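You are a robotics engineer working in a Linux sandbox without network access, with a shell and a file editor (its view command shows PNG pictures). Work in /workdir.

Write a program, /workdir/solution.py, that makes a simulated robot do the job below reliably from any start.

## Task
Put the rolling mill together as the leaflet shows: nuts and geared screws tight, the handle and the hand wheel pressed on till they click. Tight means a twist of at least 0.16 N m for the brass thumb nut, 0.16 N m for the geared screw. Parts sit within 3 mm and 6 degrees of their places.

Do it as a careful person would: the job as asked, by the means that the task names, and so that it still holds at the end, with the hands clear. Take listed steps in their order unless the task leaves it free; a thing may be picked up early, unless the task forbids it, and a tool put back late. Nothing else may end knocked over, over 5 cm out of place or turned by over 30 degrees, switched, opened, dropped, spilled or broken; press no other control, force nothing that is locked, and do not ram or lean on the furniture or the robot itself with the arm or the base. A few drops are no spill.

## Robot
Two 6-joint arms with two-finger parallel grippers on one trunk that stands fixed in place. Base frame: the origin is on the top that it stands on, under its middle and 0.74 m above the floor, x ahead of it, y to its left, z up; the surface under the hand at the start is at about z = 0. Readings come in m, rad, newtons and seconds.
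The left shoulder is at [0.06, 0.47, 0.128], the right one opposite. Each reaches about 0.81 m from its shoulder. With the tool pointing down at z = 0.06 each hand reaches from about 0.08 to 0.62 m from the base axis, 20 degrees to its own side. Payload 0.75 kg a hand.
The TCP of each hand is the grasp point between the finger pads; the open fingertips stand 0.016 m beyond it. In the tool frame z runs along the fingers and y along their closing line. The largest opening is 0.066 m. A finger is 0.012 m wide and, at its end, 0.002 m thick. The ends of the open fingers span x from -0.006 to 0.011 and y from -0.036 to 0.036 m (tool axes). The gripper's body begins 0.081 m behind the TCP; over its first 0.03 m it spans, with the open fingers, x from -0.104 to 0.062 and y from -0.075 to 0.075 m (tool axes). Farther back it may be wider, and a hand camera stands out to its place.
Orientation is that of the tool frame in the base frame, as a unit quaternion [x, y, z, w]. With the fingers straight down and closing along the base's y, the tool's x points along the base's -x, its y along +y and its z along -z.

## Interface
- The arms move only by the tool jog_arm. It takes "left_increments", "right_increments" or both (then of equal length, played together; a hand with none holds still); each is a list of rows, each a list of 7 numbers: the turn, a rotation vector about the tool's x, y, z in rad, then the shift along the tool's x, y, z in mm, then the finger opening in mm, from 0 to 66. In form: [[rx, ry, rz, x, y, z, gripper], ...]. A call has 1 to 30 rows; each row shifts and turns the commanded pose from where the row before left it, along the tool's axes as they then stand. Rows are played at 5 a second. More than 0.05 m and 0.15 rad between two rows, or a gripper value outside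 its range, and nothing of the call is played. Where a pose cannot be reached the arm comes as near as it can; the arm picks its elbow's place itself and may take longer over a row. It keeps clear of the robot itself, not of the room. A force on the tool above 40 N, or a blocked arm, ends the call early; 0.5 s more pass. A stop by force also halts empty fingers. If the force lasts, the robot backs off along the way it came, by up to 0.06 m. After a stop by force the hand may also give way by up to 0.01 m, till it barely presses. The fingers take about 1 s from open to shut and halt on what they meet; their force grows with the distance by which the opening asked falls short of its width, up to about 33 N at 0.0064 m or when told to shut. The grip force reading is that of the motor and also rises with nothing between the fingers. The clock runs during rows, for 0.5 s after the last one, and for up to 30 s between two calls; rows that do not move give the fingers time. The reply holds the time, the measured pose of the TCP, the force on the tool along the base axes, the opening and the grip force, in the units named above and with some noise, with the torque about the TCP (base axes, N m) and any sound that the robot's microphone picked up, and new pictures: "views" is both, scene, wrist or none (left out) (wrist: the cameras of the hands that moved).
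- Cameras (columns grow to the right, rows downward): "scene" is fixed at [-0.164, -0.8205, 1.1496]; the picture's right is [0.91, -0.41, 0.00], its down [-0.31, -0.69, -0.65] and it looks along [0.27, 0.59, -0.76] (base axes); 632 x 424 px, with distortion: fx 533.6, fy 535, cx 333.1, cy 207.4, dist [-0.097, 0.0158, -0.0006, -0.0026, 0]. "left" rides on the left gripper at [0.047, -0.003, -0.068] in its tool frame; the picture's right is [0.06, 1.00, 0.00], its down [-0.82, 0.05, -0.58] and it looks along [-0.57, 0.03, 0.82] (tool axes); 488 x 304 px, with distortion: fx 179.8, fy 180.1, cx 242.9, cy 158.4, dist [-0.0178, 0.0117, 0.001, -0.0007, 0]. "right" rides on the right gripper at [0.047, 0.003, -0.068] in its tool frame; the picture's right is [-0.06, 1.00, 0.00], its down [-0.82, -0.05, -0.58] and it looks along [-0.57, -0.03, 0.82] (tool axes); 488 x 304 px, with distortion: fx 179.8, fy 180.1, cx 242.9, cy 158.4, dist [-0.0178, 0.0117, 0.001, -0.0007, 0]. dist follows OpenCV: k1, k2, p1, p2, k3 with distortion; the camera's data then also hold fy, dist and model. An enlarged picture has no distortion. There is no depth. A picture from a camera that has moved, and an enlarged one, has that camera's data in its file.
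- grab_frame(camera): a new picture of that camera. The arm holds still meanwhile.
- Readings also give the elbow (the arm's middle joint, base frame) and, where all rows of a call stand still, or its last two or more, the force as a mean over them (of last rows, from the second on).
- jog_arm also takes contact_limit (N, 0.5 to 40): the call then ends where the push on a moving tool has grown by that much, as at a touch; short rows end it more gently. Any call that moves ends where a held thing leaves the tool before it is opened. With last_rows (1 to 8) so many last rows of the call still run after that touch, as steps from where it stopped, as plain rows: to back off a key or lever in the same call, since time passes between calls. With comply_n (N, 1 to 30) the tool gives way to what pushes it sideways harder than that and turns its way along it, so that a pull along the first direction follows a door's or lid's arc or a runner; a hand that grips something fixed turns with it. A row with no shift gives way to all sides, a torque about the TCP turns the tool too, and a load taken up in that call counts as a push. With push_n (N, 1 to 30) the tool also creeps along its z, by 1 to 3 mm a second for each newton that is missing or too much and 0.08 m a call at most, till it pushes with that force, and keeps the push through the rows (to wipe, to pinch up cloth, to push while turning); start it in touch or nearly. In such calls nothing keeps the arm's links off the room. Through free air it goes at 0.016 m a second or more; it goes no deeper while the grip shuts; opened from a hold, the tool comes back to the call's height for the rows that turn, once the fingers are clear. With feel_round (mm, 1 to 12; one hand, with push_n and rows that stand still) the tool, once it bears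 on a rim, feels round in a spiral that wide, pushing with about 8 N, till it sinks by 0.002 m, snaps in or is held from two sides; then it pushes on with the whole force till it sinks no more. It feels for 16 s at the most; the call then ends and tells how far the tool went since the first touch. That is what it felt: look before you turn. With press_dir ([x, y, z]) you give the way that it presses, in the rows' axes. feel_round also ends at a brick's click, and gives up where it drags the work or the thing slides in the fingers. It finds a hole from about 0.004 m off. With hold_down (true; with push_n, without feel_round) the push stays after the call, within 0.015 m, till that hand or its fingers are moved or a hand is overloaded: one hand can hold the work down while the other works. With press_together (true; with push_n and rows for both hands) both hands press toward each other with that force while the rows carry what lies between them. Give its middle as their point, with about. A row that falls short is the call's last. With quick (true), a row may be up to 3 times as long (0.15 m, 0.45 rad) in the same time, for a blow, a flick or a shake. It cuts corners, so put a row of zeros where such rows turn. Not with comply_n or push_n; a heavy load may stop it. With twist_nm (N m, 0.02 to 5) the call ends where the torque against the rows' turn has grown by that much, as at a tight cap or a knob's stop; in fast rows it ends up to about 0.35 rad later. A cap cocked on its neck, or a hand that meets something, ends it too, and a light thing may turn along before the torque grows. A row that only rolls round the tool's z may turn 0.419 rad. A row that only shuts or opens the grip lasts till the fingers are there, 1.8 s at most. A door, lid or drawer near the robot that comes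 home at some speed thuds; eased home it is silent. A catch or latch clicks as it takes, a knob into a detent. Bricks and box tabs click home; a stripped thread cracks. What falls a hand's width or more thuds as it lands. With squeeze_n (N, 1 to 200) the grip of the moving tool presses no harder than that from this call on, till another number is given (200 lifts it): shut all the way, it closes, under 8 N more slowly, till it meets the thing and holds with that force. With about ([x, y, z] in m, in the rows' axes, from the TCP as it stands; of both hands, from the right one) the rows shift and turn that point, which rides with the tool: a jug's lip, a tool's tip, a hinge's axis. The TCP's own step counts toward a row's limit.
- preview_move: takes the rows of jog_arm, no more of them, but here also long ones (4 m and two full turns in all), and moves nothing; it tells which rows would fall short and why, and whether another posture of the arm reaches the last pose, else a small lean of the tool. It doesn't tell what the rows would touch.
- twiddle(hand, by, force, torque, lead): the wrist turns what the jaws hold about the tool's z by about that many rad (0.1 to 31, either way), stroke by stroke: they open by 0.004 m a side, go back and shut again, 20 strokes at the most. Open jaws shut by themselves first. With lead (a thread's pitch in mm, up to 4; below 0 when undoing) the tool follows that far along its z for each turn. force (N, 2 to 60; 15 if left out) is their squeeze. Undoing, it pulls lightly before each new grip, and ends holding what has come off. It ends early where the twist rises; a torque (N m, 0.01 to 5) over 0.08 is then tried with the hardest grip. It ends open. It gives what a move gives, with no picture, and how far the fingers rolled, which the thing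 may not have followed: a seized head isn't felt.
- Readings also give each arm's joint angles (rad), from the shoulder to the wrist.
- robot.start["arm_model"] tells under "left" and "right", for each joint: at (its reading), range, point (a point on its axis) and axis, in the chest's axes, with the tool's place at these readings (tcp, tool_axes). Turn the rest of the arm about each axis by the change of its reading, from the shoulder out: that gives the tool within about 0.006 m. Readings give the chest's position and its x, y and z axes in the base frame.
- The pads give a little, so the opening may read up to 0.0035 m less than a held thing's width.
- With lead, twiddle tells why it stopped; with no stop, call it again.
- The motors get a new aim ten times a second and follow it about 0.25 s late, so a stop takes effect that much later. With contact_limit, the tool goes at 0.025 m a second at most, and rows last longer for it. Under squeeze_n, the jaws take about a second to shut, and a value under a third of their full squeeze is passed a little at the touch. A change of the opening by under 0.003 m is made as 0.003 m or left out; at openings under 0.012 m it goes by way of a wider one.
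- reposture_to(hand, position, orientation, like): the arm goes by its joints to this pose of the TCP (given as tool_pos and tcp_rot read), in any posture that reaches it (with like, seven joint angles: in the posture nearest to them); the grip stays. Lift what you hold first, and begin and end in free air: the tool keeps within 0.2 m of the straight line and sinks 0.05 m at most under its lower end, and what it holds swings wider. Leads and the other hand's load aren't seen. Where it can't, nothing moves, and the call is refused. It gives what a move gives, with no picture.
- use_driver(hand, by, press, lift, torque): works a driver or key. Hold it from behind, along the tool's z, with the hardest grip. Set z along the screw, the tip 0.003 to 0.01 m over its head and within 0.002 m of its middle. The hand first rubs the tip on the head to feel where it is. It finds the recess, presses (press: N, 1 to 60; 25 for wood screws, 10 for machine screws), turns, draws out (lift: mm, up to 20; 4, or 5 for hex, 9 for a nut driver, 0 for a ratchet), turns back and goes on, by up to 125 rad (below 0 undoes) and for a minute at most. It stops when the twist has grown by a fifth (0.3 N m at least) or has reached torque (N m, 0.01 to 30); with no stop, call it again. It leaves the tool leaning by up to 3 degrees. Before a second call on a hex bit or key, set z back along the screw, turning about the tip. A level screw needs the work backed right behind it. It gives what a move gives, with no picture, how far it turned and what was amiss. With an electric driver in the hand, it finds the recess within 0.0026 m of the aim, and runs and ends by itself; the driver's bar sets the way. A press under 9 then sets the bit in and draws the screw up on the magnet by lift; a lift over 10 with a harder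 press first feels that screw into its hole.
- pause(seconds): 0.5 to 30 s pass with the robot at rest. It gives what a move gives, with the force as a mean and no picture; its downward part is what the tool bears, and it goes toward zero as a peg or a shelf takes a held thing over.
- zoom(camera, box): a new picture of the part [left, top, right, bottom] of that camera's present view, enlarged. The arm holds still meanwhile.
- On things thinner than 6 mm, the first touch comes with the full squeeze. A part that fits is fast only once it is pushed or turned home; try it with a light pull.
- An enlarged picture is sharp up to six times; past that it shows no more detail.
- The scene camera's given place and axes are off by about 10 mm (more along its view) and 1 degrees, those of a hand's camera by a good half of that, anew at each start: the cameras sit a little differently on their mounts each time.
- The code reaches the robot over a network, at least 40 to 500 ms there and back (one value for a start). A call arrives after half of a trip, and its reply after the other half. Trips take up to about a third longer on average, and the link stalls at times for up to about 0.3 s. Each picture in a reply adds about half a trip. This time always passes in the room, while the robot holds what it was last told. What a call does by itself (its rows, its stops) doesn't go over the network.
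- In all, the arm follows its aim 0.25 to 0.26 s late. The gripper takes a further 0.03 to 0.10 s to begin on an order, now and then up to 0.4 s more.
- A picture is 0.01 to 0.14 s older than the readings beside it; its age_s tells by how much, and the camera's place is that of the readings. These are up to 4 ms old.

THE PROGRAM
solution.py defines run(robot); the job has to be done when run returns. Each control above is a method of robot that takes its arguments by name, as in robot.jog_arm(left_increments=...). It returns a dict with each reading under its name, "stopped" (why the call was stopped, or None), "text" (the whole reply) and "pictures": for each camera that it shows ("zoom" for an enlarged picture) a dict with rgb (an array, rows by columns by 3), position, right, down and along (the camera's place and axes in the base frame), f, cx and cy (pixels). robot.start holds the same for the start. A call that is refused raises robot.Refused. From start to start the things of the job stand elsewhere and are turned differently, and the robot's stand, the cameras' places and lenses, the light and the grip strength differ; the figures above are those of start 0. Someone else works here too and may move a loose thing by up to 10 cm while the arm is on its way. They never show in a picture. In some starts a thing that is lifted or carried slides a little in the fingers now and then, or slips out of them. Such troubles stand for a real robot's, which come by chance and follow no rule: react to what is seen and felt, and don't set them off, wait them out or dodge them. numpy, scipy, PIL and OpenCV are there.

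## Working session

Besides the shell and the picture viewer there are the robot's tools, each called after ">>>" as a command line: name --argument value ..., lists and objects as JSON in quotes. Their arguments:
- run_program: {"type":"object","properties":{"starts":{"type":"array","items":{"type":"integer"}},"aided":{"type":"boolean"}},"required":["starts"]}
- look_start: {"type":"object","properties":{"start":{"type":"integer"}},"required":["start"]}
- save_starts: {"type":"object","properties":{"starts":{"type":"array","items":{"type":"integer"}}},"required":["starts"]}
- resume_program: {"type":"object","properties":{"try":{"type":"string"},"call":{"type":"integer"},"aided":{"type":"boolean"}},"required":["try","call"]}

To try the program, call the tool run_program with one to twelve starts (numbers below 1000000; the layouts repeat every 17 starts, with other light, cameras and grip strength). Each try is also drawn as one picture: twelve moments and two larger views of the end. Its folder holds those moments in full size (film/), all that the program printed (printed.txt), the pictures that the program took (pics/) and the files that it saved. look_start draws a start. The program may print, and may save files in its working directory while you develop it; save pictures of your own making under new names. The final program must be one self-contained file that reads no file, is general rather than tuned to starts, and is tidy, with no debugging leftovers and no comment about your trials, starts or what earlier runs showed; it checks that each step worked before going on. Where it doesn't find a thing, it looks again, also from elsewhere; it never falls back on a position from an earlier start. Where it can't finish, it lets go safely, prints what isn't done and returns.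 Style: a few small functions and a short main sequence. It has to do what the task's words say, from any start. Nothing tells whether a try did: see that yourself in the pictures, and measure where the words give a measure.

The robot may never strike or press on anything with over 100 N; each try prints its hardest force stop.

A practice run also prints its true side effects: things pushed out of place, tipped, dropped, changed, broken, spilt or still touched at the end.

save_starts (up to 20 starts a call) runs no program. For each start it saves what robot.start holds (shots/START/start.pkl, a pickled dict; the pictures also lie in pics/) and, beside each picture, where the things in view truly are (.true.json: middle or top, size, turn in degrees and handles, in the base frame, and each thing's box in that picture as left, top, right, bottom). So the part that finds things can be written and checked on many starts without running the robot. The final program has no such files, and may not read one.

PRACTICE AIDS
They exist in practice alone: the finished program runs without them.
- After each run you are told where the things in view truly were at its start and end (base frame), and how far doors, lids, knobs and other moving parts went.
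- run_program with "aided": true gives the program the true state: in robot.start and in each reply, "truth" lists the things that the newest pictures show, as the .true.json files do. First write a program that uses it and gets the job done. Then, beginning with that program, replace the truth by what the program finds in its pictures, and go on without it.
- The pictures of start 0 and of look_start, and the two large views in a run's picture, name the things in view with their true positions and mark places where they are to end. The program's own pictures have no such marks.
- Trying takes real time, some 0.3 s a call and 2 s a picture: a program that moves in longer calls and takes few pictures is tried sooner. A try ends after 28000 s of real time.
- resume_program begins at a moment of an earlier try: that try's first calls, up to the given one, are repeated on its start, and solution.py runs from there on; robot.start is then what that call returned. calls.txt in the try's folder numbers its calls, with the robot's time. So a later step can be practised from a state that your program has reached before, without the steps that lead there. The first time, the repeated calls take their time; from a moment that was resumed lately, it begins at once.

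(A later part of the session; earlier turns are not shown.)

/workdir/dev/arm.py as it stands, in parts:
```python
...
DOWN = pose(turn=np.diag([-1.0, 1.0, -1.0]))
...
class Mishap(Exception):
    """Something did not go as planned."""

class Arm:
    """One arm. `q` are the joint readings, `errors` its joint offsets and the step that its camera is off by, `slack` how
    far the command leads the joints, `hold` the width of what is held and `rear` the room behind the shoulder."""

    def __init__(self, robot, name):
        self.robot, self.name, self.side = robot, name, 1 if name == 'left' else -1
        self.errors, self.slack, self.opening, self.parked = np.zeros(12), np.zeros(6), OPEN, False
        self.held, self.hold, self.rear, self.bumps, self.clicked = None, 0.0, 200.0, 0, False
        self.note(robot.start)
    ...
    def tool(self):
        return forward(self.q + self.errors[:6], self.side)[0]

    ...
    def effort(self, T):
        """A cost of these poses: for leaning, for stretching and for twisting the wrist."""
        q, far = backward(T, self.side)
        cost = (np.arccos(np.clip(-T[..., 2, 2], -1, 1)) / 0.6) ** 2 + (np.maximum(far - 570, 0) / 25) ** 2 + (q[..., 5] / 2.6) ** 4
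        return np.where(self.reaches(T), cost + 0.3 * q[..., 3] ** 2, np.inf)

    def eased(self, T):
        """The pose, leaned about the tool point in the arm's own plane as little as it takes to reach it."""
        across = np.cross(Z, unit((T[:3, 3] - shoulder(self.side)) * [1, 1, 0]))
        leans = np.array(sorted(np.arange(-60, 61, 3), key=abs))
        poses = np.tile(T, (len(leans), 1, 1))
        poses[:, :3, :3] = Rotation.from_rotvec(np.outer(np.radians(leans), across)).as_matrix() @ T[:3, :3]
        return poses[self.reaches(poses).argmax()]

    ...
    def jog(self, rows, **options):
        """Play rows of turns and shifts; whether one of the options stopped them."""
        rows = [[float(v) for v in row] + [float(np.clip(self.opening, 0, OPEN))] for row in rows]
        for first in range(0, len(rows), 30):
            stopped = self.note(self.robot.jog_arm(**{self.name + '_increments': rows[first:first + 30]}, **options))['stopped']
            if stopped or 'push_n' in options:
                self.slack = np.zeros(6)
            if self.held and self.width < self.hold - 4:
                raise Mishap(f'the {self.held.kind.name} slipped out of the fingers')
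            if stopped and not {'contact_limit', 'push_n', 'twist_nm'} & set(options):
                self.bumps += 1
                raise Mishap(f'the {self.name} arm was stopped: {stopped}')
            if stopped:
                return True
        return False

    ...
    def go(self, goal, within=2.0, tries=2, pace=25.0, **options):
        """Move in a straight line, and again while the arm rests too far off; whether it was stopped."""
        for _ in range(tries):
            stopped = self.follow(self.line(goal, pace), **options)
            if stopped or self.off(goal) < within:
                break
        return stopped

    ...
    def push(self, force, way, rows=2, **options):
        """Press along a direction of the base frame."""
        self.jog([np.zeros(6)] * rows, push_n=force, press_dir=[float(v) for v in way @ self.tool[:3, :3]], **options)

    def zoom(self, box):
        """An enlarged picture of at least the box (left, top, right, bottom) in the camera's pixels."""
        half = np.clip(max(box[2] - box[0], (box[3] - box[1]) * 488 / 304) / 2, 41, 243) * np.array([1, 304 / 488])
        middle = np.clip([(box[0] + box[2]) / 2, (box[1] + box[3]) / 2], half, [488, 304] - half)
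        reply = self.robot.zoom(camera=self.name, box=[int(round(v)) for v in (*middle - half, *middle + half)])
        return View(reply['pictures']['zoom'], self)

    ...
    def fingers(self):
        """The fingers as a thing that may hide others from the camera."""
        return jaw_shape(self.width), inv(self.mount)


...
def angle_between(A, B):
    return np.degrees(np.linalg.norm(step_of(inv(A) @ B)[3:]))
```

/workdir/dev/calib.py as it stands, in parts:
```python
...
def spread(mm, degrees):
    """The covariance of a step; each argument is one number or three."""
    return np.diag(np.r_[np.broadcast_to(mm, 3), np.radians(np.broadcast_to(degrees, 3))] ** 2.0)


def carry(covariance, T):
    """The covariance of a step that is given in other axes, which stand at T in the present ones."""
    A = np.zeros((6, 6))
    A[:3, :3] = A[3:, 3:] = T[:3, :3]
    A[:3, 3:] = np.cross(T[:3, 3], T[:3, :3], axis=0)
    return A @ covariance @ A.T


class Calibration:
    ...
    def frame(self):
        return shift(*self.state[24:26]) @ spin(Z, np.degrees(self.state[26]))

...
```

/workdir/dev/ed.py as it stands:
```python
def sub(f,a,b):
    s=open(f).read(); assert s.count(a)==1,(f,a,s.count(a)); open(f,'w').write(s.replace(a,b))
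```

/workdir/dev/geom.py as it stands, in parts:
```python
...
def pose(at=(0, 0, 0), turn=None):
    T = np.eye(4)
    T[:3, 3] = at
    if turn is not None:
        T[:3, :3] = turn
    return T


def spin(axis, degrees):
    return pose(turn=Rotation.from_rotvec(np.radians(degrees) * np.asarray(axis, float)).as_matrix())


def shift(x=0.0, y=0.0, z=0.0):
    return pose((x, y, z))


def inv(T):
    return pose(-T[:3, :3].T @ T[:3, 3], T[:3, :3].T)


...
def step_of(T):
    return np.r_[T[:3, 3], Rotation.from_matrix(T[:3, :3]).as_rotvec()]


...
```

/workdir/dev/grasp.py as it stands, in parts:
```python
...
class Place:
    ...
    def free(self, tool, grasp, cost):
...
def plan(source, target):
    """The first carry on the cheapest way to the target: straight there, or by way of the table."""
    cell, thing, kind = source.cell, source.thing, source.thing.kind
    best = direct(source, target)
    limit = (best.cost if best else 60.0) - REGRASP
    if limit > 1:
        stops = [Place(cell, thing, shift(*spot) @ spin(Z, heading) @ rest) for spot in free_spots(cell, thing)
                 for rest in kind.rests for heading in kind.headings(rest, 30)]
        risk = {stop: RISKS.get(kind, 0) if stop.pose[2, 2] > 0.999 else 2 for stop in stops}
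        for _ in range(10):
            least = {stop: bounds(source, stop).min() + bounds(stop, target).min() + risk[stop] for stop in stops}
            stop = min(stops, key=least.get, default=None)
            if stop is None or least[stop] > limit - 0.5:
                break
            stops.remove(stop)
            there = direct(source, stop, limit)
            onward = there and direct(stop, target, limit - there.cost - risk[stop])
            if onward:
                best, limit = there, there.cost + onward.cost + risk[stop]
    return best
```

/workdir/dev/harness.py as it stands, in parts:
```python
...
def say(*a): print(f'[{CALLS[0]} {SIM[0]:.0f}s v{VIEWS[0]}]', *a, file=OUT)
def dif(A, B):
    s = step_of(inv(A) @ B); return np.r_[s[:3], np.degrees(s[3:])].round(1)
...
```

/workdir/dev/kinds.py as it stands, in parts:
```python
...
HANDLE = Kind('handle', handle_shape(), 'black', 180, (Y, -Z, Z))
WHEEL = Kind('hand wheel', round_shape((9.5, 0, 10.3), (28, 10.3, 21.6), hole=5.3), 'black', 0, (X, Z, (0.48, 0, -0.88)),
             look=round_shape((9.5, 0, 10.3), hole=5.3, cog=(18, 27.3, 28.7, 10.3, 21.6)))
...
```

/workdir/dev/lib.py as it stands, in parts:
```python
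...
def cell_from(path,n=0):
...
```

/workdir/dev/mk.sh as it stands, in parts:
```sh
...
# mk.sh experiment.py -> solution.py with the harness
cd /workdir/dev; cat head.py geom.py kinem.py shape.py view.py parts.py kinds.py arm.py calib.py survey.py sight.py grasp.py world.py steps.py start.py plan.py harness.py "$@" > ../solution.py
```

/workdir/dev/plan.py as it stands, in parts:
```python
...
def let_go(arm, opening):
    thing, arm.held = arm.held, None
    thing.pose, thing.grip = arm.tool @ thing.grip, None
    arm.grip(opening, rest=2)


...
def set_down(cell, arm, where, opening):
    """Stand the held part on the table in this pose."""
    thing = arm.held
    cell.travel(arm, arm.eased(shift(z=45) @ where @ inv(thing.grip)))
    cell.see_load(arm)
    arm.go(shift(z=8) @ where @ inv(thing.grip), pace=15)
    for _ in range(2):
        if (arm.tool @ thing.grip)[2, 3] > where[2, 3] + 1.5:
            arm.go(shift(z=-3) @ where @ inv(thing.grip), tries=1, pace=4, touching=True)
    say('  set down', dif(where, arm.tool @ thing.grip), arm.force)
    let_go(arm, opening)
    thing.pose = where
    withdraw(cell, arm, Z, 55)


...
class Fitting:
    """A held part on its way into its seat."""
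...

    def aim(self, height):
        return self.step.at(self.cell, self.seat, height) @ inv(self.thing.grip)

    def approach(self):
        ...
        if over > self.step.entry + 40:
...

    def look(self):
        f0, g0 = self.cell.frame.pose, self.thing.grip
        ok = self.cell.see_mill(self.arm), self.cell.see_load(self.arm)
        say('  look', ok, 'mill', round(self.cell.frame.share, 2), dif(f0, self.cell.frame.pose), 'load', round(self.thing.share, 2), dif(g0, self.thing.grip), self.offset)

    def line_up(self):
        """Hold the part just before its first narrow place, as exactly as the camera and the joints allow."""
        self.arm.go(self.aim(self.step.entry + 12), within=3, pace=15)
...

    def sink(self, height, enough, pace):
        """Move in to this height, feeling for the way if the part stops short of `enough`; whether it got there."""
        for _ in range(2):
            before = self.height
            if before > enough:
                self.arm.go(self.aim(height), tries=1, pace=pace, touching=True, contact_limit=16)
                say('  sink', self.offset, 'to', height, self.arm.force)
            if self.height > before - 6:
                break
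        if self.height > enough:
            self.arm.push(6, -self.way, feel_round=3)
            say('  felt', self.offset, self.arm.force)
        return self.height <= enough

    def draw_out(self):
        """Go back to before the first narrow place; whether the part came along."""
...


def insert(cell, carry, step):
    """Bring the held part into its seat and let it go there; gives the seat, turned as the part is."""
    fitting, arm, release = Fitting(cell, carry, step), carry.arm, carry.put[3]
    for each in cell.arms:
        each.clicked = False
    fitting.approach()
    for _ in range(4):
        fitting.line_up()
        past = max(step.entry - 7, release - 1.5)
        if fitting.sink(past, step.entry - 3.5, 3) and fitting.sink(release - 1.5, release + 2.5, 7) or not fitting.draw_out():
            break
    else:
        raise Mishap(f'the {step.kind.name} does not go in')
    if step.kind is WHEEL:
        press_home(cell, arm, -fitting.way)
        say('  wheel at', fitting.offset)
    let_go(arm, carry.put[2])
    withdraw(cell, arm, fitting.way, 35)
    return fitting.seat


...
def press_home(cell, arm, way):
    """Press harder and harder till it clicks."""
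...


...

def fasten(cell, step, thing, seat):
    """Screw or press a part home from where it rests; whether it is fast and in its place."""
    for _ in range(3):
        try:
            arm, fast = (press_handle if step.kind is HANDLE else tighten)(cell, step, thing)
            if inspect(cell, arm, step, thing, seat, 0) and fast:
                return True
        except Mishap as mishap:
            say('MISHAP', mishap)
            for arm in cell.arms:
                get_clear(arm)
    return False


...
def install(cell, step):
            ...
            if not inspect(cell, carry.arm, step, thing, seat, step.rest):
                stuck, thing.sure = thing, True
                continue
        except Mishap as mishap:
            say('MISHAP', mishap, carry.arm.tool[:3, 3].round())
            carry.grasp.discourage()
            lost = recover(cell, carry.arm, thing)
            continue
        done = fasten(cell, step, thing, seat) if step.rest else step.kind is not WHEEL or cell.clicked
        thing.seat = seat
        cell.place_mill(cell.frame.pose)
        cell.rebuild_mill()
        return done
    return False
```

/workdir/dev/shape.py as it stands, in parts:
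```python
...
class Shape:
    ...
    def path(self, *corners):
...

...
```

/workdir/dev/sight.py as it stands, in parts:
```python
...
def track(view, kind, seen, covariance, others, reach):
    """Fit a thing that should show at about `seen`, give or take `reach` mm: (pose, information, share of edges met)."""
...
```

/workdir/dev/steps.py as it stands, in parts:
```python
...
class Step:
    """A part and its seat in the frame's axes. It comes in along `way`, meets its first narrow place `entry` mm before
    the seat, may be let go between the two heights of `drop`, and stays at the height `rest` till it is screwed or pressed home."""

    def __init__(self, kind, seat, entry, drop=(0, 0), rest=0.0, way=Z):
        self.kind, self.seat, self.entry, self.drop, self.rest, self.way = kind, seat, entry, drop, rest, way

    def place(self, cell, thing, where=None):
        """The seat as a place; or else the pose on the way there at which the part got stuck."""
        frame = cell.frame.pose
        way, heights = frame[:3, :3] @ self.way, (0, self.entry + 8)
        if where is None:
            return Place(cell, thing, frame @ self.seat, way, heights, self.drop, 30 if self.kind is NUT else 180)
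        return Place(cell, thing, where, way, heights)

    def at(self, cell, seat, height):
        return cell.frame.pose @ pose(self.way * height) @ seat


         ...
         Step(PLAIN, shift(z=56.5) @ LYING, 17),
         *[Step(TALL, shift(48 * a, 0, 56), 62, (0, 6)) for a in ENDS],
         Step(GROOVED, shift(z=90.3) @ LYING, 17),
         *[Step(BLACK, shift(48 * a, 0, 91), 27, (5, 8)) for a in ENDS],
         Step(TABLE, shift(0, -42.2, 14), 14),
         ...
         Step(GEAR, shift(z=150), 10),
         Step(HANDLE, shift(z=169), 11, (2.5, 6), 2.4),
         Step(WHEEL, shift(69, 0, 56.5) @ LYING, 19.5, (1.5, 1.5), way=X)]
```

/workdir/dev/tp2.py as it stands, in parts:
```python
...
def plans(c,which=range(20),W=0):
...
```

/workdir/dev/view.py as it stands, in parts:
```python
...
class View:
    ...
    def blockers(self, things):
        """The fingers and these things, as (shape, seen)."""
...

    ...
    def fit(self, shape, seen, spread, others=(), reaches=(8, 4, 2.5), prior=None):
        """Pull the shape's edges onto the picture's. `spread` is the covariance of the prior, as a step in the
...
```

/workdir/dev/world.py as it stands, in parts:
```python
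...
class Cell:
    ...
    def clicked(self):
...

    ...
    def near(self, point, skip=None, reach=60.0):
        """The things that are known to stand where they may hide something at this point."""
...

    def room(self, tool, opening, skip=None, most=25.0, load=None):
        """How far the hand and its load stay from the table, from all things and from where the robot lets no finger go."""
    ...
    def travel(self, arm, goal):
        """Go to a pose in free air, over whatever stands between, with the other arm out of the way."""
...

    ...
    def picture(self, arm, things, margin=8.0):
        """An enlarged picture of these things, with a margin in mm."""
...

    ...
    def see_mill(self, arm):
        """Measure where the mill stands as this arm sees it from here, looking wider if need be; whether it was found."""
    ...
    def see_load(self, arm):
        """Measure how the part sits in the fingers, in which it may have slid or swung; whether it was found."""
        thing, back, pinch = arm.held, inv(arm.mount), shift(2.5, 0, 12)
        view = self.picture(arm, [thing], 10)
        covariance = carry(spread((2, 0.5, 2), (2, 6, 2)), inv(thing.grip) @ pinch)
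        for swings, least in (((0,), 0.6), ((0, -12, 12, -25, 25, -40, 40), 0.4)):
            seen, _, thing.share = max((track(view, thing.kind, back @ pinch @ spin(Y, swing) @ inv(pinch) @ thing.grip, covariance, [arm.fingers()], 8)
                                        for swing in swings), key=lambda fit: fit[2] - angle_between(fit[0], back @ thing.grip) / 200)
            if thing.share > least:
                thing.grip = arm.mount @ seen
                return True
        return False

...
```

```bash
cd /workdir/dev; python - <<'EOF'
from ed import sub
sub('world.py','''        view = self.picture(arm, [thing], 10)
        covariance = carry(spread((2, 0.5, 2), (2, 6, 2)), inv(thing.grip) @ pinch)
        for swings, least in (((0,), 0.6), ((0, -12, 12, -25, 25, -40, 40), 0.4)):
            seen, _, thing.share = max((track(view, thing.kind, back @ pinch @ spin(Y, swing) @ inv(pinch) @ thing.grip, covariance, [arm.fingers()], 8)
                                        for swing in swings), key=lambda fit: fit[2] - angle_between(fit[0], back @ thing.grip) / 200)
''','''        view, down = self.picture(arm, [thing], 12), arm.tool[2, :3] * [-1, 0, -1]
        others = view.blockers(self.near(arm.tool[:3, 3], thing))
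        for swings, slides, mm, least in (((0,), (0,), 2, 0.6), ((0, -9, 9, -20, 20, -35, 35), (0, 5, -5, 10), 3, 0.42)):
            covariance = carry(spread((mm, 0.5, mm), (2, 6, 2)), inv(thing.grip) @ pinch)
            guesses = [back @ pose(down * slide) @ pinch @ spin(Y, swing) @ inv(pinch) @ thing.grip for swing in swings for slide in slides]
            seen, _, thing.share = max((track(view, thing.kind, guess, covariance, others, 8) for guess in guesses),
                                       key=lambda fit: fit[2] - np.linalg.norm(step_of(inv(fit[0]) @ back @ thing.grip) * [1, 1, 1, 50, 50, 50]) / 170)
''')
sub('steps.py','''    the seat, may be let go between the two heights of `drop`, and stays at the height `rest` till it is screwed or pressed home."""

    def __init__(self, kind, seat, entry, drop=(0, 0), rest=0.0, way=Z):
        self.kind, self.seat, self.entry, self.drop, self.rest, self.way = kind, seat, entry, drop, rest, way
''','''    the seat, may be let go between the two heights of `drop`, and stays at the height `rest` till it is screwed or pressed home.
    A block slides down its slot pressed `outward`, so as to pass the end of the roller."""

    def __init__(self, kind, seat, entry, drop=(0, 0), rest=0.0, way=Z, outward=0.0):
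        self.kind, self.seat, self.entry, self.drop, self.rest, self.way, self.outward = kind, seat, entry, drop, rest, way, outward
''')
sub('steps.py',"62, (0, 6))","62, (0, 6), outward=2.5 * a)")
sub('steps.py',"27, (5, 8))","27, (5, 8), outward=2.5 * a)")
sub('steps.py',"Step(HANDLE, shift(z=169), 11, (2.5, 6), 2.4)","Step(HANDLE, shift(z=170), 10, (4.5, 5.5), 1.2)")
sub('steps.py',"19.5, (1.5, 1.5), way=X)","19.5, (3.5, 3.5), 2.6, way=X)")
sub('plan.py','''    def aim(self, height):
        return self.step.at(self.cell, self.seat, height) @ inv(self.thing.grip)
''','''    def aim(self, height, outward=0.0):
        return self.step.at(self.cell, shift(x=outward) @ self.seat, height) @ inv(self.thing.grip)
''')
sub('plan.py','''dif(g0, self.thing.grip), self.offset)
''','''dif(g0, self.thing.grip), self.offset)
        if not ok[1]:
            raise Mishap(f'the {self.thing.kind.name} has shifted in the fingers')
''')
sub('plan.py','''    def sink(self, height, enough, pace):
        """Move in to this height, feeling for the way if the part stops short of `enough`; whether it got there."""
        for _ in range(2):
            before = self.height
            if before > enough:
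                self.arm.go(self.aim(height), tries=1, pace=pace, touching=True, contact_limit=16)
                say('  sink', self.offset, 'to', height, self.arm.force)
            if self.height > before - 6:
                break
        if self.height > enough:
            self.arm.push(6, -self.way, feel_round=3)
            say('  felt', self.offset, self.arm.force)
        return self.height <= enough
''','''    def sink(self, height, enough, pace, outward=0.0):
        """Move in to this height; whether the part got as far as `enough`. If it seems not to, it may have slid in the fingers."""
        for _ in range(2):
            before = self.height
            if before > enough:
                self.arm.go(self.aim(height, outward), tries=1, pace=pace, touching=True, contact_limit=16)
                say('  sink', self.offset, 'to', height, self.arm.force)
            if self.height > before - 6:
                break
        if self.height > enough:
            g0 = self.thing.grip
            seen = self.cell.see_load(self.arm)
            say('  short', seen, round(self.thing.share, 2), dif(g0, self.thing.grip), self.offset)
        return self.height <= enough

    def feel(self, enough):
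        """Feel round for the way in; whether the part got as far as `enough`."""
        self.arm.push(6, -self.way, feel_round=3)
        say('  felt', self.offset, self.arm.force)
        self.arm.relax()
        say('  relaxed', self.offset, self.arm.force)
        return self.height <= enough

    def enter(self, release):
        """Move in till the part may be let go; whether it got there."""
        entered, deep, outward = self.step.entry - 3.5, release + 2.5, self.step.outward
        if not (self.sink(max(self.step.entry - 7, release - 1.5), entered, 3) or self.feel(entered)):
            return False
        for side in (1, -1, 1.6) if outward else (0,):
            if side not in (0, 1):
                self.arm.go(self.aim(self.height + 6, side * outward), tries=1, pace=3, touching=True)
            if self.sink(release - 1.5, deep, 7, side * outward):
                return True
        return self.feel(deep)
''')
sub('plan.py','''    fitting, arm, release = Fitting(cell, carry, step), carry.arm, carry.put[3]
    for each in cell.arms:
        each.clicked = False
    fitting.approach()
    for _ in range(4):
        fitting.line_up()
        past = max(step.entry - 7, release - 1.5)
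        if fitting.sink(past, step.entry - 3.5, 3) and fitting.sink(release - 1.5, release + 2.5, 7) or not fitting.draw_out():
            break
    else:
        raise Mishap(f'the {step.kind.name} does not go in')
    if step.kind is WHEEL:
        press_home(cell, arm, -fitting.way)
        say('  wheel at', fitting.offset)
    let_go(arm, carry.put[2])
''','''    fitting, arm = Fitting(cell, carry, step), carry.arm
    for each in cell.arms:
        each.clicked = False
    try:
        fitting.approach()
        for _ in range(4):
            fitting.line_up()
            if fitting.enter(carry.put[3]) or not fitting.draw_out():
                break
        else:
            raise Mishap(f'the {step.kind.name} does not go in')
    except Slip as slip:
        say('SLIP', slip, fitting.offset)
        if fitting.aside > 15:
            raise
    let_go(arm, carry.put[2])
''')
sub('arm.py','''class Arm:''','''class Slip(Mishap):
    """A part has left the fingers."""


class Arm:''')
sub('arm.py',"raise Mishap(f'the {self.held.kind.name} slipped","raise Slip(f'the {self.held.kind.name} slipped")
sub('arm.py','''    def zoom(self, box):''','''    def relax(self):
        """Give way to whatever pushes the hand, so that it does not spring when it comes free."""
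        self.jog([np.zeros(6)] * 4, comply_n=4)

    def zoom(self, box):''')
sub('arm.py',"if stopped or 'push_n' in options:","if stopped or {'push_n', 'comply_n'} & set(options):")
sub('arm.py',"{'contact_limit', 'push_n', 'twist_nm'}","{'contact_limit', 'push_n', 'twist_nm', 'comply_n'}")
sub('plan.py',"arm.go(shift(z=-3) @ where @ inv(thing.grip), tries=1, pace=4, touching=True)","arm.go(shift(z=-3) @ where @ inv(thing.grip), tries=1, pace=4, touching=True, contact_limit=20)")
sub('grasp.py','''        for _ in range(10):
            least =''','''        for n in range(60):
            least =''')
sub('grasp.py',"if stop is None or least[stop] > limit - 0.5:","if stop is None or least[stop] > limit - 0.5 or best and n >= 10:")
sub('plan.py','''def fasten(cell''','''def press_wheel(cell, step, thing):
    """Press the wheel home with a fingertip on each side of its hole; the arm that did it, and whether it clicked."""
    face, way = cell.frame.pose @ shift(*step.seat[:3, 3] + X * (step.rest + 21.6)), cell.frame.pose[:3, 0]
    options = [(arm, face @ spin(Y, lean) @ DOWN @ spin(Z, roll) @ shift(-edge, 0, -16))
               for arm in cell.arms for lean in (55, 45, 35) for roll, edge in ((0, 9), (180, -1))]
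    arm, touch = min(options, key=lambda each: each[0].effort(each[1]) / 10 + each[1][2, 2] * -3 - cell.room(pose(way * 12) @ each[1], 20, most=10))
    arm.opening = 20
    cell.travel(arm, arm.eased(pose(way * 25 + Z * 25) @ touch))
    seen, before = cell.see_mill(arm), face
    touch = cell.frame.pose @ shift(*step.seat[:3, 3] + X * (step.rest + 21.6)) @ inv(face) @ touch
    arm.go(pose(way * 12) @ touch, pace=10)
    arm.go(pose(way * 2) @ touch, pace=4, tries=3, within=1.5, touching=True)
    say('  at wheel', seen, touch[:3, 2], touch[:3, 0], dif(touch, arm.tool), arm.force)
    press_home(cell, arm, -way)
    arm.go(pose(way * 25) @ arm.tool)
    return arm, cell.clicked


def fasten(cell''')
sub('plan.py',"(press_handle if step.kind is HANDLE else tighten)(cell","{HANDLE: press_handle, WHEEL: press_wheel}.get(step.kind, tighten)(cell")
sub('plan.py',"done = fasten(cell, step, thing, seat) if step.rest else step.kind is not WHEEL or cell.clicked","done = not step.rest or fasten(cell, step, thing, seat)")
EOF
cat > /tmp/q.py <<'EOF'
import sys; sys.path.insert(0,'/workdir/dev')
from tp2 import *
c=cell_from('/workdir/runs/022_start0/cp_17.pkl',0); plans(c,[18,19])
EOF
python /tmp/q.py; cat x3.py | head -30; grep -n "checkpoint 18" ../runs/022_start14/out.txt
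```

```text
  18 handle          [197. -14.   9.] | r c3.2 w17 tilt 23/23 open 33/33 drop 0 to [125. -60.   8.] | r c6.8 w17 tilt 15/75 open 33/33 drop 4 7.4s
  19 hand wheel      [ 259. -302.   37.] | r c1.2 w56 tilt 15/25 open 66/66 drop 4 0.3s
def SPECIAL(cell, arm, step, thing, stopped, start):
    tool = arm.tool
    thing.pose = shift(z=-0.8) @ thing.pose
    cell.see_part(arm, thing, [thing.pose], (1.5, 1.5, 2))
    say('     at', round(thing.share, 2), (inv(cell.frame.pose) @ thing.pose)[:3, 3] - step.seat[:3, 3], 'in tool', (inv(arm.tool) @ thing.pose)[:3, 3])
    if not stopped: return False
    arm.grip(0.0, squeeze_n=200); q = arm.q[5]; log = [(0, round(arm.twist, 3))]
    limit = 1.5 if STEPS.index(step) in BREAK else 0.3
    for k in range(60):
        arm.roll(0.03 if arm.twist > 0.08 else 0.08, 0.1); log.append((round(abs(arm.q[5] - q), 3), round(float(arm.twist), 2)))
        if abs(arm.twist) > limit or arm.reply.get('heard'): break
    say('  TORQUE', log, arm.reply.get('heard'))
    done = abs(arm.twist) > 0.2 or k < 59 or limit > 1
    arm.grip(THREADS[step.kind][1] + 12); arm.roll(-abs(arm.q[5] - q), 0.41)
    return done
BREAK = {0: [14], 7: [16]}.get(START, [])
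def run(robot):
    if START in (0, 7, 9):
        work(restore(robot, ('017', 'start'), True), {0: [10, 11, 12, 13, 14], 7: [10, 15, 16], 9: [10, 17, 18]}[START])
    else:
        cell = restore(robot)
        for turn in (1, 2): say('overview', turn); overview(cell, turn)
        flush_view()
364:[811 1518s v210] checkpoint 18
```

```bash
cd /workdir; ls; ls dev; wc -l dev/*.py | tail -80; cat dev/mk.sh
```

```text
dev
montage.py
pics
runs
shots
solution.py
start0
arm.py
cal1.pkl
cal1.py
cal2.py
calib.py
devlib.py
dry.py
e1.py
e2.py
e3.py
e4.py
e5.py
e6.py
e7.py
ed.py
explore_lib.py
fr1.py
geom.py
grasp.py
harness.py
head.py
jg.py
kin.py
kin2.py
kinds.py
kinem.py
lib.py
logger.py
lv.py
m_blocks.py
m_board.py
m_cog.py
m_cog2.py
m_fing.py
m_frame.py
m_han.py
m_leaf.py
m_rest.py
meas2.py
measure.py
mk.sh
mock.py
o.sh
old
parts.py
plan.py
plot.py
sag.py
sag2.py
sag3.py
sag4.py
shape.py
showlog.py
sight.py
st1.py
st2.py
start.py
steps.py
survey.py
sv.py
t1.py
t10.py
t11.py
t12.py
t13.py
t14.py
t15.py
t16.py
t17.py
t2.py
t3.py
t4.py
t5.py
t6.py
t7.py
t8.py
t9.py
tp.py
tp2.py
view.py
world.py
world0.pkl
world1.pkl
world10.pkl
world11.pkl
world12.pkl
world13.pkl
world14.pkl
world2.pkl
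world3.pkl
world4.pkl
world5.pkl
world6.pkl
world7.pkl
world8.pkl
world9.pkl
x1.py
x2.py
x3.py
x4.py
    25 dev/cal2.py
   101 dev/calib.py
    28 dev/devlib.py
    20 dev/dry.py
    14 dev/e1.py
    17 dev/e2.py
    33 dev/e3.py
    28 dev/e4.py
    21 dev/e5.py
    40 dev/e6.py
    81 dev/e7.py
     2 dev/ed.py
    68 dev/explore_lib.py
    19 dev/fr1.py
    47 dev/geom.py
   159 dev/grasp.py
    94 dev/harness.py
     9 dev/head.py
    10 dev/jg.py
    31 dev/kin.py
    25 dev/kin2.py
    87 dev/kinds.py
    51 dev/kinem.py
    54 dev/lib.py
    23 dev/logger.py
    13 dev/lv.py
    21 dev/m_blocks.py
    48 dev/m_board.py
    13 dev/m_cog.py
    33 dev/m_cog2.py
    32 dev/m_fing.py
    23 dev/m_frame.py
    28 dev/m_han.py
    15 dev/m_leaf.py
    55 dev/m_rest.py
    45 dev/meas2.py
    56 dev/measure.py
    23 dev/mock.py
   199 dev/parts.py
   430 dev/plan.py
    13 dev/plot.py
    20 dev/sag.py
    24 dev/sag2.py
    41 dev/sag3.py
    29 dev/sag4.py
   129 dev/shape.py
    16 dev/showlog.py
    69 dev/sight.py
    20 dev/st1.py
    12 dev/st2.py
   143 dev/start.py
    39 dev/steps.py
   251 dev/survey.py
     9 dev/sv.py
    10 dev/t1.py
    17 dev/t10.py
    11 dev/t11.py
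    34 dev/t12.py
    13 dev/t13.py
    15 dev/t14.py
    17 dev/t15.py
    19 dev/t16.py
     7 dev/t17.py
    10 dev/t2.py
    21 dev/t3.py
    14 dev/t4.py
    11 dev/t5.py
    16 dev/t6.py
    12 dev/t7.py
    11 dev/t8.py
    14 dev/t9.py
    23 dev/tp.py
    20 dev/tp2.py
   149 dev/view.py
   163 dev/world.py
    81 dev/x1.py
    21 dev/x2.py
    23 dev/x3.py
    10 dev/x4.py
  3902 total
#!/bin/bash
# mk.sh experiment.py -> solution.py with the harness
cd /workdir/dev; cat head.py geom.py kinem.py shape.py view.py parts.py kinds.py arm.py calib.py survey.py sight.py grasp.py world.py steps.py start.py plan.py harness.py "$@" > ../solution.py
```

```bash
cd /workdir/dev; cat head.py geom.py kinem.py shape.py view.py
```

```text
import contextlib
import functools
import itertools

import cv2
import numpy as np
from scipy.spatial import ConvexHull
from scipy.spatial.transform import Rotation

# ---------------------------------------------------------------- poses (4 x 4 matrices, millimetres)

X, Y, Z = np.eye(3)


def pose(at=(0, 0, 0), turn=None):
    T = np.eye(4)
    T[:3, 3] = at
    if turn is not None:
        T[:3, :3] = turn
    return T


def spin(axis, degrees):
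    return pose(turn=Rotation.from_rotvec(np.radians(degrees) * np.asarray(axis, float)).as_matrix())


def shift(x=0.0, y=0.0, z=0.0):
    return pose((x, y, z))


def inv(T):
    return pose(-T[:3, :3].T @ T[:3, 3], T[:3, :3].T)


def apply(T, points):
    return np.asarray(points, float) @ T[:3, :3].T + T[:3, 3]


def nudge(step):
    """The pose of a step: a shift, then a rotation vector."""
    return pose(step[:3], cv2.Rodrigues(np.asarray(step[3:], float))[0])


def step_of(T):
    return np.r_[T[:3, 3], Rotation.from_matrix(T[:3, :3]).as_rotvec()]


def unit(v):
    v = np.asarray(v, float)
    return v / (np.linalg.norm(v, axis=-1, keepdims=True) + 1e-12)


def angle(a, b):
    return np.degrees(np.arccos(np.clip(unit(a) @ unit(b), -1, 1)))


# ---------------------------------------------------------------- the arms' kinematics

UPPER_ARM, FOREARM, HAND = np.array([59.55, 0, 300]), 300.0, 199.8
LOW = np.array([-3.0, -1.7, 0.2, -3.0, -1.8, -2.95])
HIGH = np.array([3.0, 1.2, 2.9, 3.0, 2.15, 2.95])


def turns(axis, angles):
    """Rotation matrices about the y axis (1) or the z axis (2)."""
    R = np.zeros(np.shape(angles) + (3, 3))
    a, b = (axis + 1) % 3, (axis + 2) % 3
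    R[..., axis, axis], R[..., a, a], R[..., b, b] = 1, np.cos(angles), np.cos(angles)
    R[..., b, a], R[..., a, b] = np.sin(angles), -np.sin(angles)
    return R


def shoulder(side):
    return np.array([60.0, 470.0 * side, 128.0])


def forward(q, side):
    """Tool poses and elbow places for joint angles; side is 1 for the left arm and -1 for the right."""
    q = np.moveaxis(np.asarray(q, float), -1, 0)
    upper = turns(2, -side * q[0]) @ turns(1, q[1])
    fore = upper @ turns(1, q[2])
    T = np.zeros(q.shape[1:] + (4, 4))
    T[..., :3, :3] = fore @ turns(2, -side * q[3]) @ turns(1, q[4]) @ turns(2, -side * q[5])
    elbow = shoulder(side) + upper @ UPPER_ARM
    T[..., :3, 3], T[..., 3, 3] = elbow + FOREARM * fore[..., 2] + HAND * T[..., :3, 2], 1
    return T, elbow


def backward(T, side):
    """Joint angles for tool poses (elbow up, wrist bent down), and how far the wrist is from the shoulder."""
    w = T[..., :3, 3] - HAND * T[..., :3, 2] - shoulder(side)
    upper, kink, far = np.linalg.norm(UPPER_ARM), np.arctan2(UPPER_ARM[0], UPPER_ARM[2]), np.linalg.norm(w, axis=-1)
    bend = np.arccos(np.clip((far ** 2 - upper ** 2 - FOREARM ** 2) / (2 * upper * FOREARM), -1, 1))
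    heading = np.arctan2(w[..., 1], w[..., 0])
    lean = np.arctan2(np.hypot(w[..., 0], w[..., 1]), w[..., 2]) - np.arctan2(FOREARM * np.sin(bend), upper + FOREARM * np.cos(bend))
    R = np.swapaxes(turns(2, heading) @ turns(1, lean + bend), -1, -2) @ T[..., :3, :3]
    return np.stack([-side * heading, lean - kink, bend + kink, -side * np.arctan2(R[..., 1, 2], R[..., 0, 2]),
                     np.arccos(np.clip(R[..., 2, 2], -1, 1)), -side * np.arctan2(R[..., 2, 1], -R[..., 2, 0])], -1), far


def jacobian(q, side):
    """The tool's step, in its own axes, for each radian of each joint."""
    T = forward(q + 1e-5 * np.vstack([np.zeros(6), np.eye(6)]), side)[0]
    D = inv(T[0]) @ T[1:]
    return np.c_[D[:, :3, 3], D[:, 2, 1], D[:, 0, 2], D[:, 1, 0]].T / 1e-5


# ---------------------------------------------------------------- shapes and their edges

class Shape:
    """A thing as convex solids, which hide what lies behind them, and the edges that a picture shows."""

    def __init__(self, pitch=1.5):
        self.pitch, self.solids, self.barrels, self.stack = pitch, [], [], ((), ())
        self.points, self.tangents = np.zeros((0, 3)), np.zeros((0, 3))

    def count(self, length):
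        return max(1, int(round(length / self.pitch)))

    def edge(self, points, tangents):
        self.points = np.vstack([self.points, points])
        self.tangents = np.vstack([self.tangents, np.broadcast_to(unit(tangents), points.shape)])

    def path(self, *corners):
        for a, b in zip(np.array(corners[:-1], float), np.array(corners[1:], float)):
            n = self.count(np.linalg.norm(b - a))
            self.edge(a + np.outer((np.arange(n) + 0.5) / n, b - a), b - a)

    def ring(self, centre, radius, axis=2, arc=(0, 360)):
        u, v = np.eye(3)[(axis + 1) % 3], np.eye(3)[(axis + 2) % 3]
        n = self.count(radius * np.radians(arc[1] - arc[0]))
        t = np.radians(arc[0] + (np.arange(n)[:, None] + 0.5) / n * (arc[1] - arc[0]))
        self.edge(centre + radius * (np.cos(t) * u + np.sin(t) * v), np.cos(t) * v - np.sin(t) * u)

    def box(self, x, y, z, edges=True):
        low, high = np.sort([x, y, z], axis=1).T
        self.solids.append(np.c_[np.vstack([np.eye(3), -np.eye(3)]), np.r_[-high, low]])
        for axis in range(3 if edges else 0):
            for a, b in itertools.product((low, high), repeat=2):
                ends = np.array([low, high], float)
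                ends[:, axis - 1], ends[:, axis - 2] = a[axis - 1], b[axis - 2]
                self.path(*ends)

    def rod(self, radius, span, axis=2, at=(0, 0, 0), edges=True):
        w, u, v = np.roll(np.eye(3), -axis, axis=0)
        a, b = (np.array(at) + w * s for s in sorted(span))
        t = np.arange(12)[:, None] * np.pi / 6
        sides = np.cos(t) * u + np.sin(t) * v
        self.solids.append(np.vstack([np.c_[sides, -sides @ a - 0.96 * radius], [*w, -w @ b], [*-w, w @ a]]))
        if edges:
            self.ring(a, radius, axis)
            self.ring(b, radius, axis)
            n = self.count(abs(span[1] - span[0]))
            self.barrels.append((a + np.outer((np.arange(n) + 0.5) / n, b - a), w, radius))

    def hull(self, corners):
        self.solids.append(np.unique(ConvexHull(corners).equations.round(5), axis=0))

    def skin(self):
        """Points all over the shape's edges and round sides."""
        sides = [line[::2] + a * radius * u for line, w, radius in self.barrels for a in (-1, 1) for u in np.linalg.svd(w[None])[2][1:]]
        points = np.vstack([self.points, *sides])
        return points[np.unique(np.round(points / 3), axis=0, return_index=True)[1]]

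    def bounds(self):
        return np.array([self.skin.min(0), self.skin.max(0)])

    def ball(self):
        """The middle and the radius of a ball round the shape."""
        middle = self.bounds.mean(0)
        return middle, np.linalg.norm(self.skin - middle, axis=1).max()

    def add(self, other, T):
        """Take in another shape that stands at the pose T."""
        self.solids += [planes @ inv(T) for planes in other.solids]
        self.barrels += [(apply(T, line), T[:3, :3] @ w, r) for line, w, r in other.barrels]
        self.edge(apply(T, other.points), other.tangents @ T[:3, :3].T)
        return self

    def stacked(self):
        """All planes of all solids, and the row at which each solid begins."""
        if len(self.stack[1]) != len(self.solids):
            self.stack = np.vstack(self.solids).astype(np.float32), np.cumsum([0] + [len(s) for s in self.solids[:-1]])
        return self.stack

    def depth(self, points):
        """How far the points lie inside the shape (below zero: outside)."""
        planes, starts = self.stacked()
        return -np.maximum.reduceat(planes[:, :3] @ points.T.astype(np.float32) + planes[:, 3:], starts).min(0)

    def gap(self, other, T, most=30.0):
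        """About how far another shape, standing at T, is from this one; below zero where they overlap."""
        ways = ((self, other, T), (other, self, inv(T)))
        for a, b, where in ways:
            middle = apply(where, b.ball[0])
            if np.linalg.norm(middle - np.clip(middle, *a.bounds)) > b.ball[1] + most:
                return most
        for a, b, where in ways:
            points = apply(where, b.skin)
            points = points[((points > a.bounds[0] - most - 2) & (points < a.bounds[1] + most + 2)).all(1)]
            if len(points):
                most = min(most, -float(a.depth(points).max()))
        return most

    def hides(self, points, eye):
        """Which of the points the shape hides from the eye."""
        planes, starts = self.stacked()
        near = points.astype(np.float32) @ planes[:, :3].T + planes[:, 3] + np.float32(0.08)
        fall = near - (planes[:, :3] @ eye + planes[:, 3]).astype(np.float32)
        cross = near / np.where(np.abs(fall) < 1e-6, np.float32(1e-6), fall)
        enter = np.maximum.reduceat(np.where(fall > -1e-6, cross, np.float32(0)), starts, axis=1)
        leave = np.minimum.reduceat(np.where(fall > -1e-6, np.float32(1), cross), starts, axis=1)
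        return (np.maximum(enter, 0) < np.minimum(leave, 1)).any(1)

    def drop_seams(self):
        """Forget the edges along which two solids meet flush."""
        u = unit(np.cross(self.tangents, np.where(np.abs(self.tangents[:, 2:]) > 0.9, X, Z)))
        v = np.cross(self.tangents, u)
        inside = sum(self.depth(self.points + 0.2 * (a * u + b * v)) > 0 for a in (-1, 1) for b in (-1, 1))
        self.points, self.tangents = self.points[inside % 2 == 1], self.tangents[inside % 2 == 1]

    def outline(self, eye):
        """All edge points and their directions, with the outlines of round bodies as seen from the eye."""
        points, tangents = [self.points], [self.tangents]
        for line, w, radius in self.barrels:
            out = eye - line[0] - w * ((eye - line[0]) @ w)
            c = radius / max(np.linalg.norm(out), 1e-6)
            for side in ((-1, 1) if c < 0.9 else ()):
                points.append(line + radius * (c * unit(out) + side * np.sqrt(1 - c * c) * np.cross(w, unit(out))))
                tangents.append(np.tile(w, (len(line), 1)))
        return np.vstack(points), np.vstack(tangents)


# ---------------------------------------------------------------- pictures, and shapes fitted to them

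class View:
    """A picture without distortion. Poses called `seen` lead from a thing's axes to the camera's."""

    def __init__(self, picture, arm=None):
        rgb, self.f = picture['rgb'], float(picture['f'])
        self.centre = np.array([picture['cx'], picture['cy']], float)
        if arm:
            self.arm, self.q, self.width = arm, arm.q, arm.width
        self.rgb, self.size = rgb, np.array(rgb.shape[1::-1])
        self.tone = cv2.GaussianBlur(np.sqrt(rgb.astype(np.float32) + 6) * 16, (0, 0), 0.7)
        self.maps = {}

    @staticmethod
    def any():
        """A blank picture of a hand's camera, to tell what it would show."""
        view = View(dict(rgb=np.zeros((1, 1, 3)), f=180, cx=243, cy=158))
        view.size = np.array([488, 304])
        return view

    def grain(self):
        """How much the tone rises from pixel to pixel where the picture shows nothing."""
        return np.median(np.linalg.norm(self.tone[2::3, ::3] - self.tone[:-2:3, ::3], axis=2)) / 2

    def project(self, points):
        return self.centre + self.f * points[..., :2] / np.maximum(points[..., 2:], 1.0)

    @property
    def camera(self):
        return forward(self.q + self.arm.errors[:6], self.arm.side)[0] @ self.arm.mount

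    def blockers(self, things):
        """The fingers and these things, as (shape, seen)."""
        back = inv(self.camera)
        return [(jaw_shape(self.width), inv(self.arm.mount))] + [(thing.kind.shape, back @ thing.pose) for thing in things]

    def shows(self, points, margin=3):
        pixels = self.project(points)
        return (points[..., 2] > 10) & (pixels > margin).all(-1) & (pixels < self.size - 1 - margin).all(-1)

    def edges(self, shape, seen, others=(), most=600):
        """The shape's edge points that are in sight; others are (shape, seen) of things that may hide it."""
        eye = inv(seen)[:3, 3]
        points, tangents = shape.outline(eye)
        keep = np.flatnonzero(self.shows(apply(seen, points)))
        keep = keep[np.linspace(0, len(keep) - 1, min(len(keep), 2 * most)).astype(int)]
        keep = keep[np.abs((unit(points[keep] - eye) * tangents[keep]).sum(1)) < 0.985]
        for other, where in [(shape, seen), *others]:
            if len(keep) and other.solids:
                nearer = points[keep] + unit(eye - points[keep]) * (0 if other is shape else 3.5)
                keep = keep[~other.hides(apply(inv(where) @ seen, nearer), inv(where)[:3, 3])]
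        return points[keep], tangents[keep]

    def trace(self, points, tangents, seen):
        """Pixels of edge points, and the normals of the edges in the picture."""
        pixels = self.project(apply(seen, points))
        along = unit(self.project(apply(seen, points + 0.1 * tangents)) - pixels)
        return pixels, along[:, ::-1] * [-1, 1]

    def colours(self, shape, poses, others, n=21):
        """The logs of red, green and blue at points in and round a thing, and for each of its poses which of them it covers."""
        pixels = self.project(apply(poses[0], shape.skin))
        pixels = pixels.min(0) + np.ptp(pixels, axis=0) * (np.indices((n, n)).reshape(2, -1).T / (n - 1) - 0.15) / 0.7
        rays = unit(np.c_[(pixels - self.centre) / self.f, np.ones(len(pixels))])
        shown, before = self.shows(2000 * rays), rays * (np.linalg.norm(apply(poses[0], shape.ball[0])) - shape.ball[1] / 2)
        for other, where in others:
            shown &= ~other.hides(apply(inv(where), before), inv(where)[:3, 3])
        covers = [shape.hides(apply(inv(seen), 2000 * rays), inv(seen)[:3, 3])[shown] for seen in poses]
        return np.log(self.rgb[tuple(pixels[shown].astype(int).T[::-1])] + 10.0).T, covers

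    def has_colour(self, kind, seen, others=()):
        """Whether the outline of a thing is filled with the colour of its kind, set against what lies round it."""
        if kind.colour is None or not self.shows(apply(seen, kind.shape.ball[0]), -20):
            return kind.colour is None
        logs, (inside,) = self.colours(kind.shape, [seen], others)
        if min(inside.sum(), (~inside).sum()) < 15:
            return False
        (r, g, b), around = logs[:, inside], logs[:, ~inside]
        (cool, warm), red = np.percentile(r - b, (25, 60)), np.median(r - g)
        warmer, lighter = warm - np.median(around[0] - around[2]), np.median(g) - np.median(around[1])
        return {'brass': red < 0.65 and (warm > 0.55 and warmer > 0.2 or np.median(r) > 5.5), 'red': red > 0.55, 'blue': warm < -0.1,
                'black': cool < 0.42 and lighter < -0.1, 'steel': cool < 0.3 and lighter > -0.6}[kind.colour]

    def edge_maps(self, scale, floor=2.0):
        """For each of eight directions, how clearly an edge runs that way near each pixel of a smaller copy."""
        if scale not in self.maps:
            small = cv2.resize(self.tone, None, fx=1 / scale, fy=1 / scale, interpolation=cv2.INTER_AREA)
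            gx, gy = cv2.Sobel(small, -1, 1, 0) / 8, cv2.Sobel(small, -1, 0, 1) / 8
            xx, yy, xy = (gx * gx).sum(2), (gy * gy).sum(2), (gx * gy).sum(2)
            power, way = xx + yy, np.arctan2(2 * xy, xx - yy) / 2
            clear = power / (power + 0.5 * cv2.blur(power, (7, 7)) + 4 * np.median(power) + floor)
            maps = [(clear * np.cos(way - k * np.pi / 8) ** 12).astype(np.float32) for k in range(8)]
            self.maps[scale] = np.array([cv2.GaussianBlur(cv2.dilate(m, np.ones((2, 2))), (0, 0), 0.8) for m in maps])
        return self.maps[scale]

    def slide(self, points, tangents, seen, reach, scale):
        """Slide the edges over the picture by up to `reach` pixels: the best score and the pose that gives it."""
        maps, r = self.edge_maps(scale), int(np.ceil(reach / scale))
        if (scale, r) not in self.maps:
            self.maps[scale, r] = np.pad(maps, ((0, 0), (r, r), (r, r)), constant_values=0.15)
        pixels, normals = self.trace(points, tangents, seen)
        ways = np.round(np.arctan2(normals[:, 1], normals[:, 0]) * 8 / np.pi).astype(int) % 8
        cells = np.clip(np.round((pixels + 0.5) / scale).astype(int), 0, np.array(maps.shape[:0:-1]) - 1)
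        windows = np.lib.stride_tricks.sliding_window_view(self.maps[scale, r], (2 * r + 1, 2 * r + 1), (1, 2))
        score = windows[ways, cells[:, 1], cells[:, 0]].mean(0)
        row, column = np.unravel_index(score.argmax(), score.shape)
        middle = apply(seen, points.mean(0))
        moved = middle + np.array([column - r, row - r, 0]) * scale * middle[2] / self.f
        return score.max(), nudge(np.r_[0, 0, 0, np.cross(unit(middle), unit(moved))]) @ seen

    def crossings(self, pixels, normals, reach):
        """Along each normal: the places of the colour steps within reach, and their strengths."""
        s = np.arange(-reach - 2, reach + 3, dtype=np.float32)
        along = normals[:, ::-1] * [1, -1]
        profile = 0
        for t in (-1.5, 0, 1.5):
            grid = ((pixels + t * along)[:, None] + s[:, None] * normals[:, None]).astype(np.float32)
            profile = profile + cv2.remap(self.tone, grid[..., 0], grid[..., 1], cv2.INTER_LINEAR, borderMode=cv2.BORDER_REPLICATE) / 3
        rise = np.linalg.norm(profile[:, 2:] - profile[:, :-2], axis=2) / 2
        a, b, c = rise[:, :-2], rise[:, 1:-1], rise[:, 2:]
        floor = 1.0 + 2.0 * min(np.median(rise), 2.5 * self.grain)
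        strength = np.where((b > a) & (b >= c), b * b / (b * b + floor ** 2 + 0.1 * b.max(1, keepdims=True) ** 2), 0)
        return s[2:-2] + np.clip(0.5 * (a - c) / np.minimum(a - 2 * b + c, -1e-6), -0.5, 0.5), strength

    def fit(self, shape, seen, spread, others=(), reaches=(8, 4, 2.5), prior=None):
        """Pull the shape's edges onto the picture's. `spread` is the covariance of the prior, as a step in the
        shape's axes. Gives the pose, the information that the picture adds and the share of edges that were met."""
        prior, stiff = seen if prior is None else prior, np.linalg.inv(spread)
        for reach in reaches:
            points, tangents = self.edges(shape, seen, others)
            if len(points) < 12:
                return seen, np.zeros((6, 6)), 0.0
            pixels, normals = self.trace(points, tangents, seen)
            places, strength = self.crossings(pixels, normals, int(np.ceil(reach)) + 1)
            for width in np.geomspace(reach * 0.6, max(reach * 0.25, 0.7), 4):
                inside = apply(seen, points)
                gaps = places - ((self.project(inside) - pixels) * normals).sum(1, keepdims=True)
                votes = strength / (1 + (gaps / width) ** 2) ** 2
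                pick = np.arange(len(points)), votes.argmax(1)
                slope = np.c_[normals, -(normals * inside[:, :2]).sum(1) / inside[:, 2]] * self.f / inside[:, 2:] @ seen[:3, :3]
                J = np.c_[slope, np.cross(points, slope)]
                weights = votes[pick] * min(1, 40 / len(points)) / max(0.7, 0.15 * self.f / inside[:, 2].mean()) ** 2
                info = J.T * weights @ J
                seen = seen @ nudge(np.linalg.solve(info + stiff, J.T * weights @ gaps[pick] - stiff @ step_of(inv(prior) @ seen)))
        return seen, info, float(np.mean((strength * (np.abs(gaps) < max(1.2, 0.3 * self.f / inside[:, 2].mean()))).max(1) > 0.35))
```

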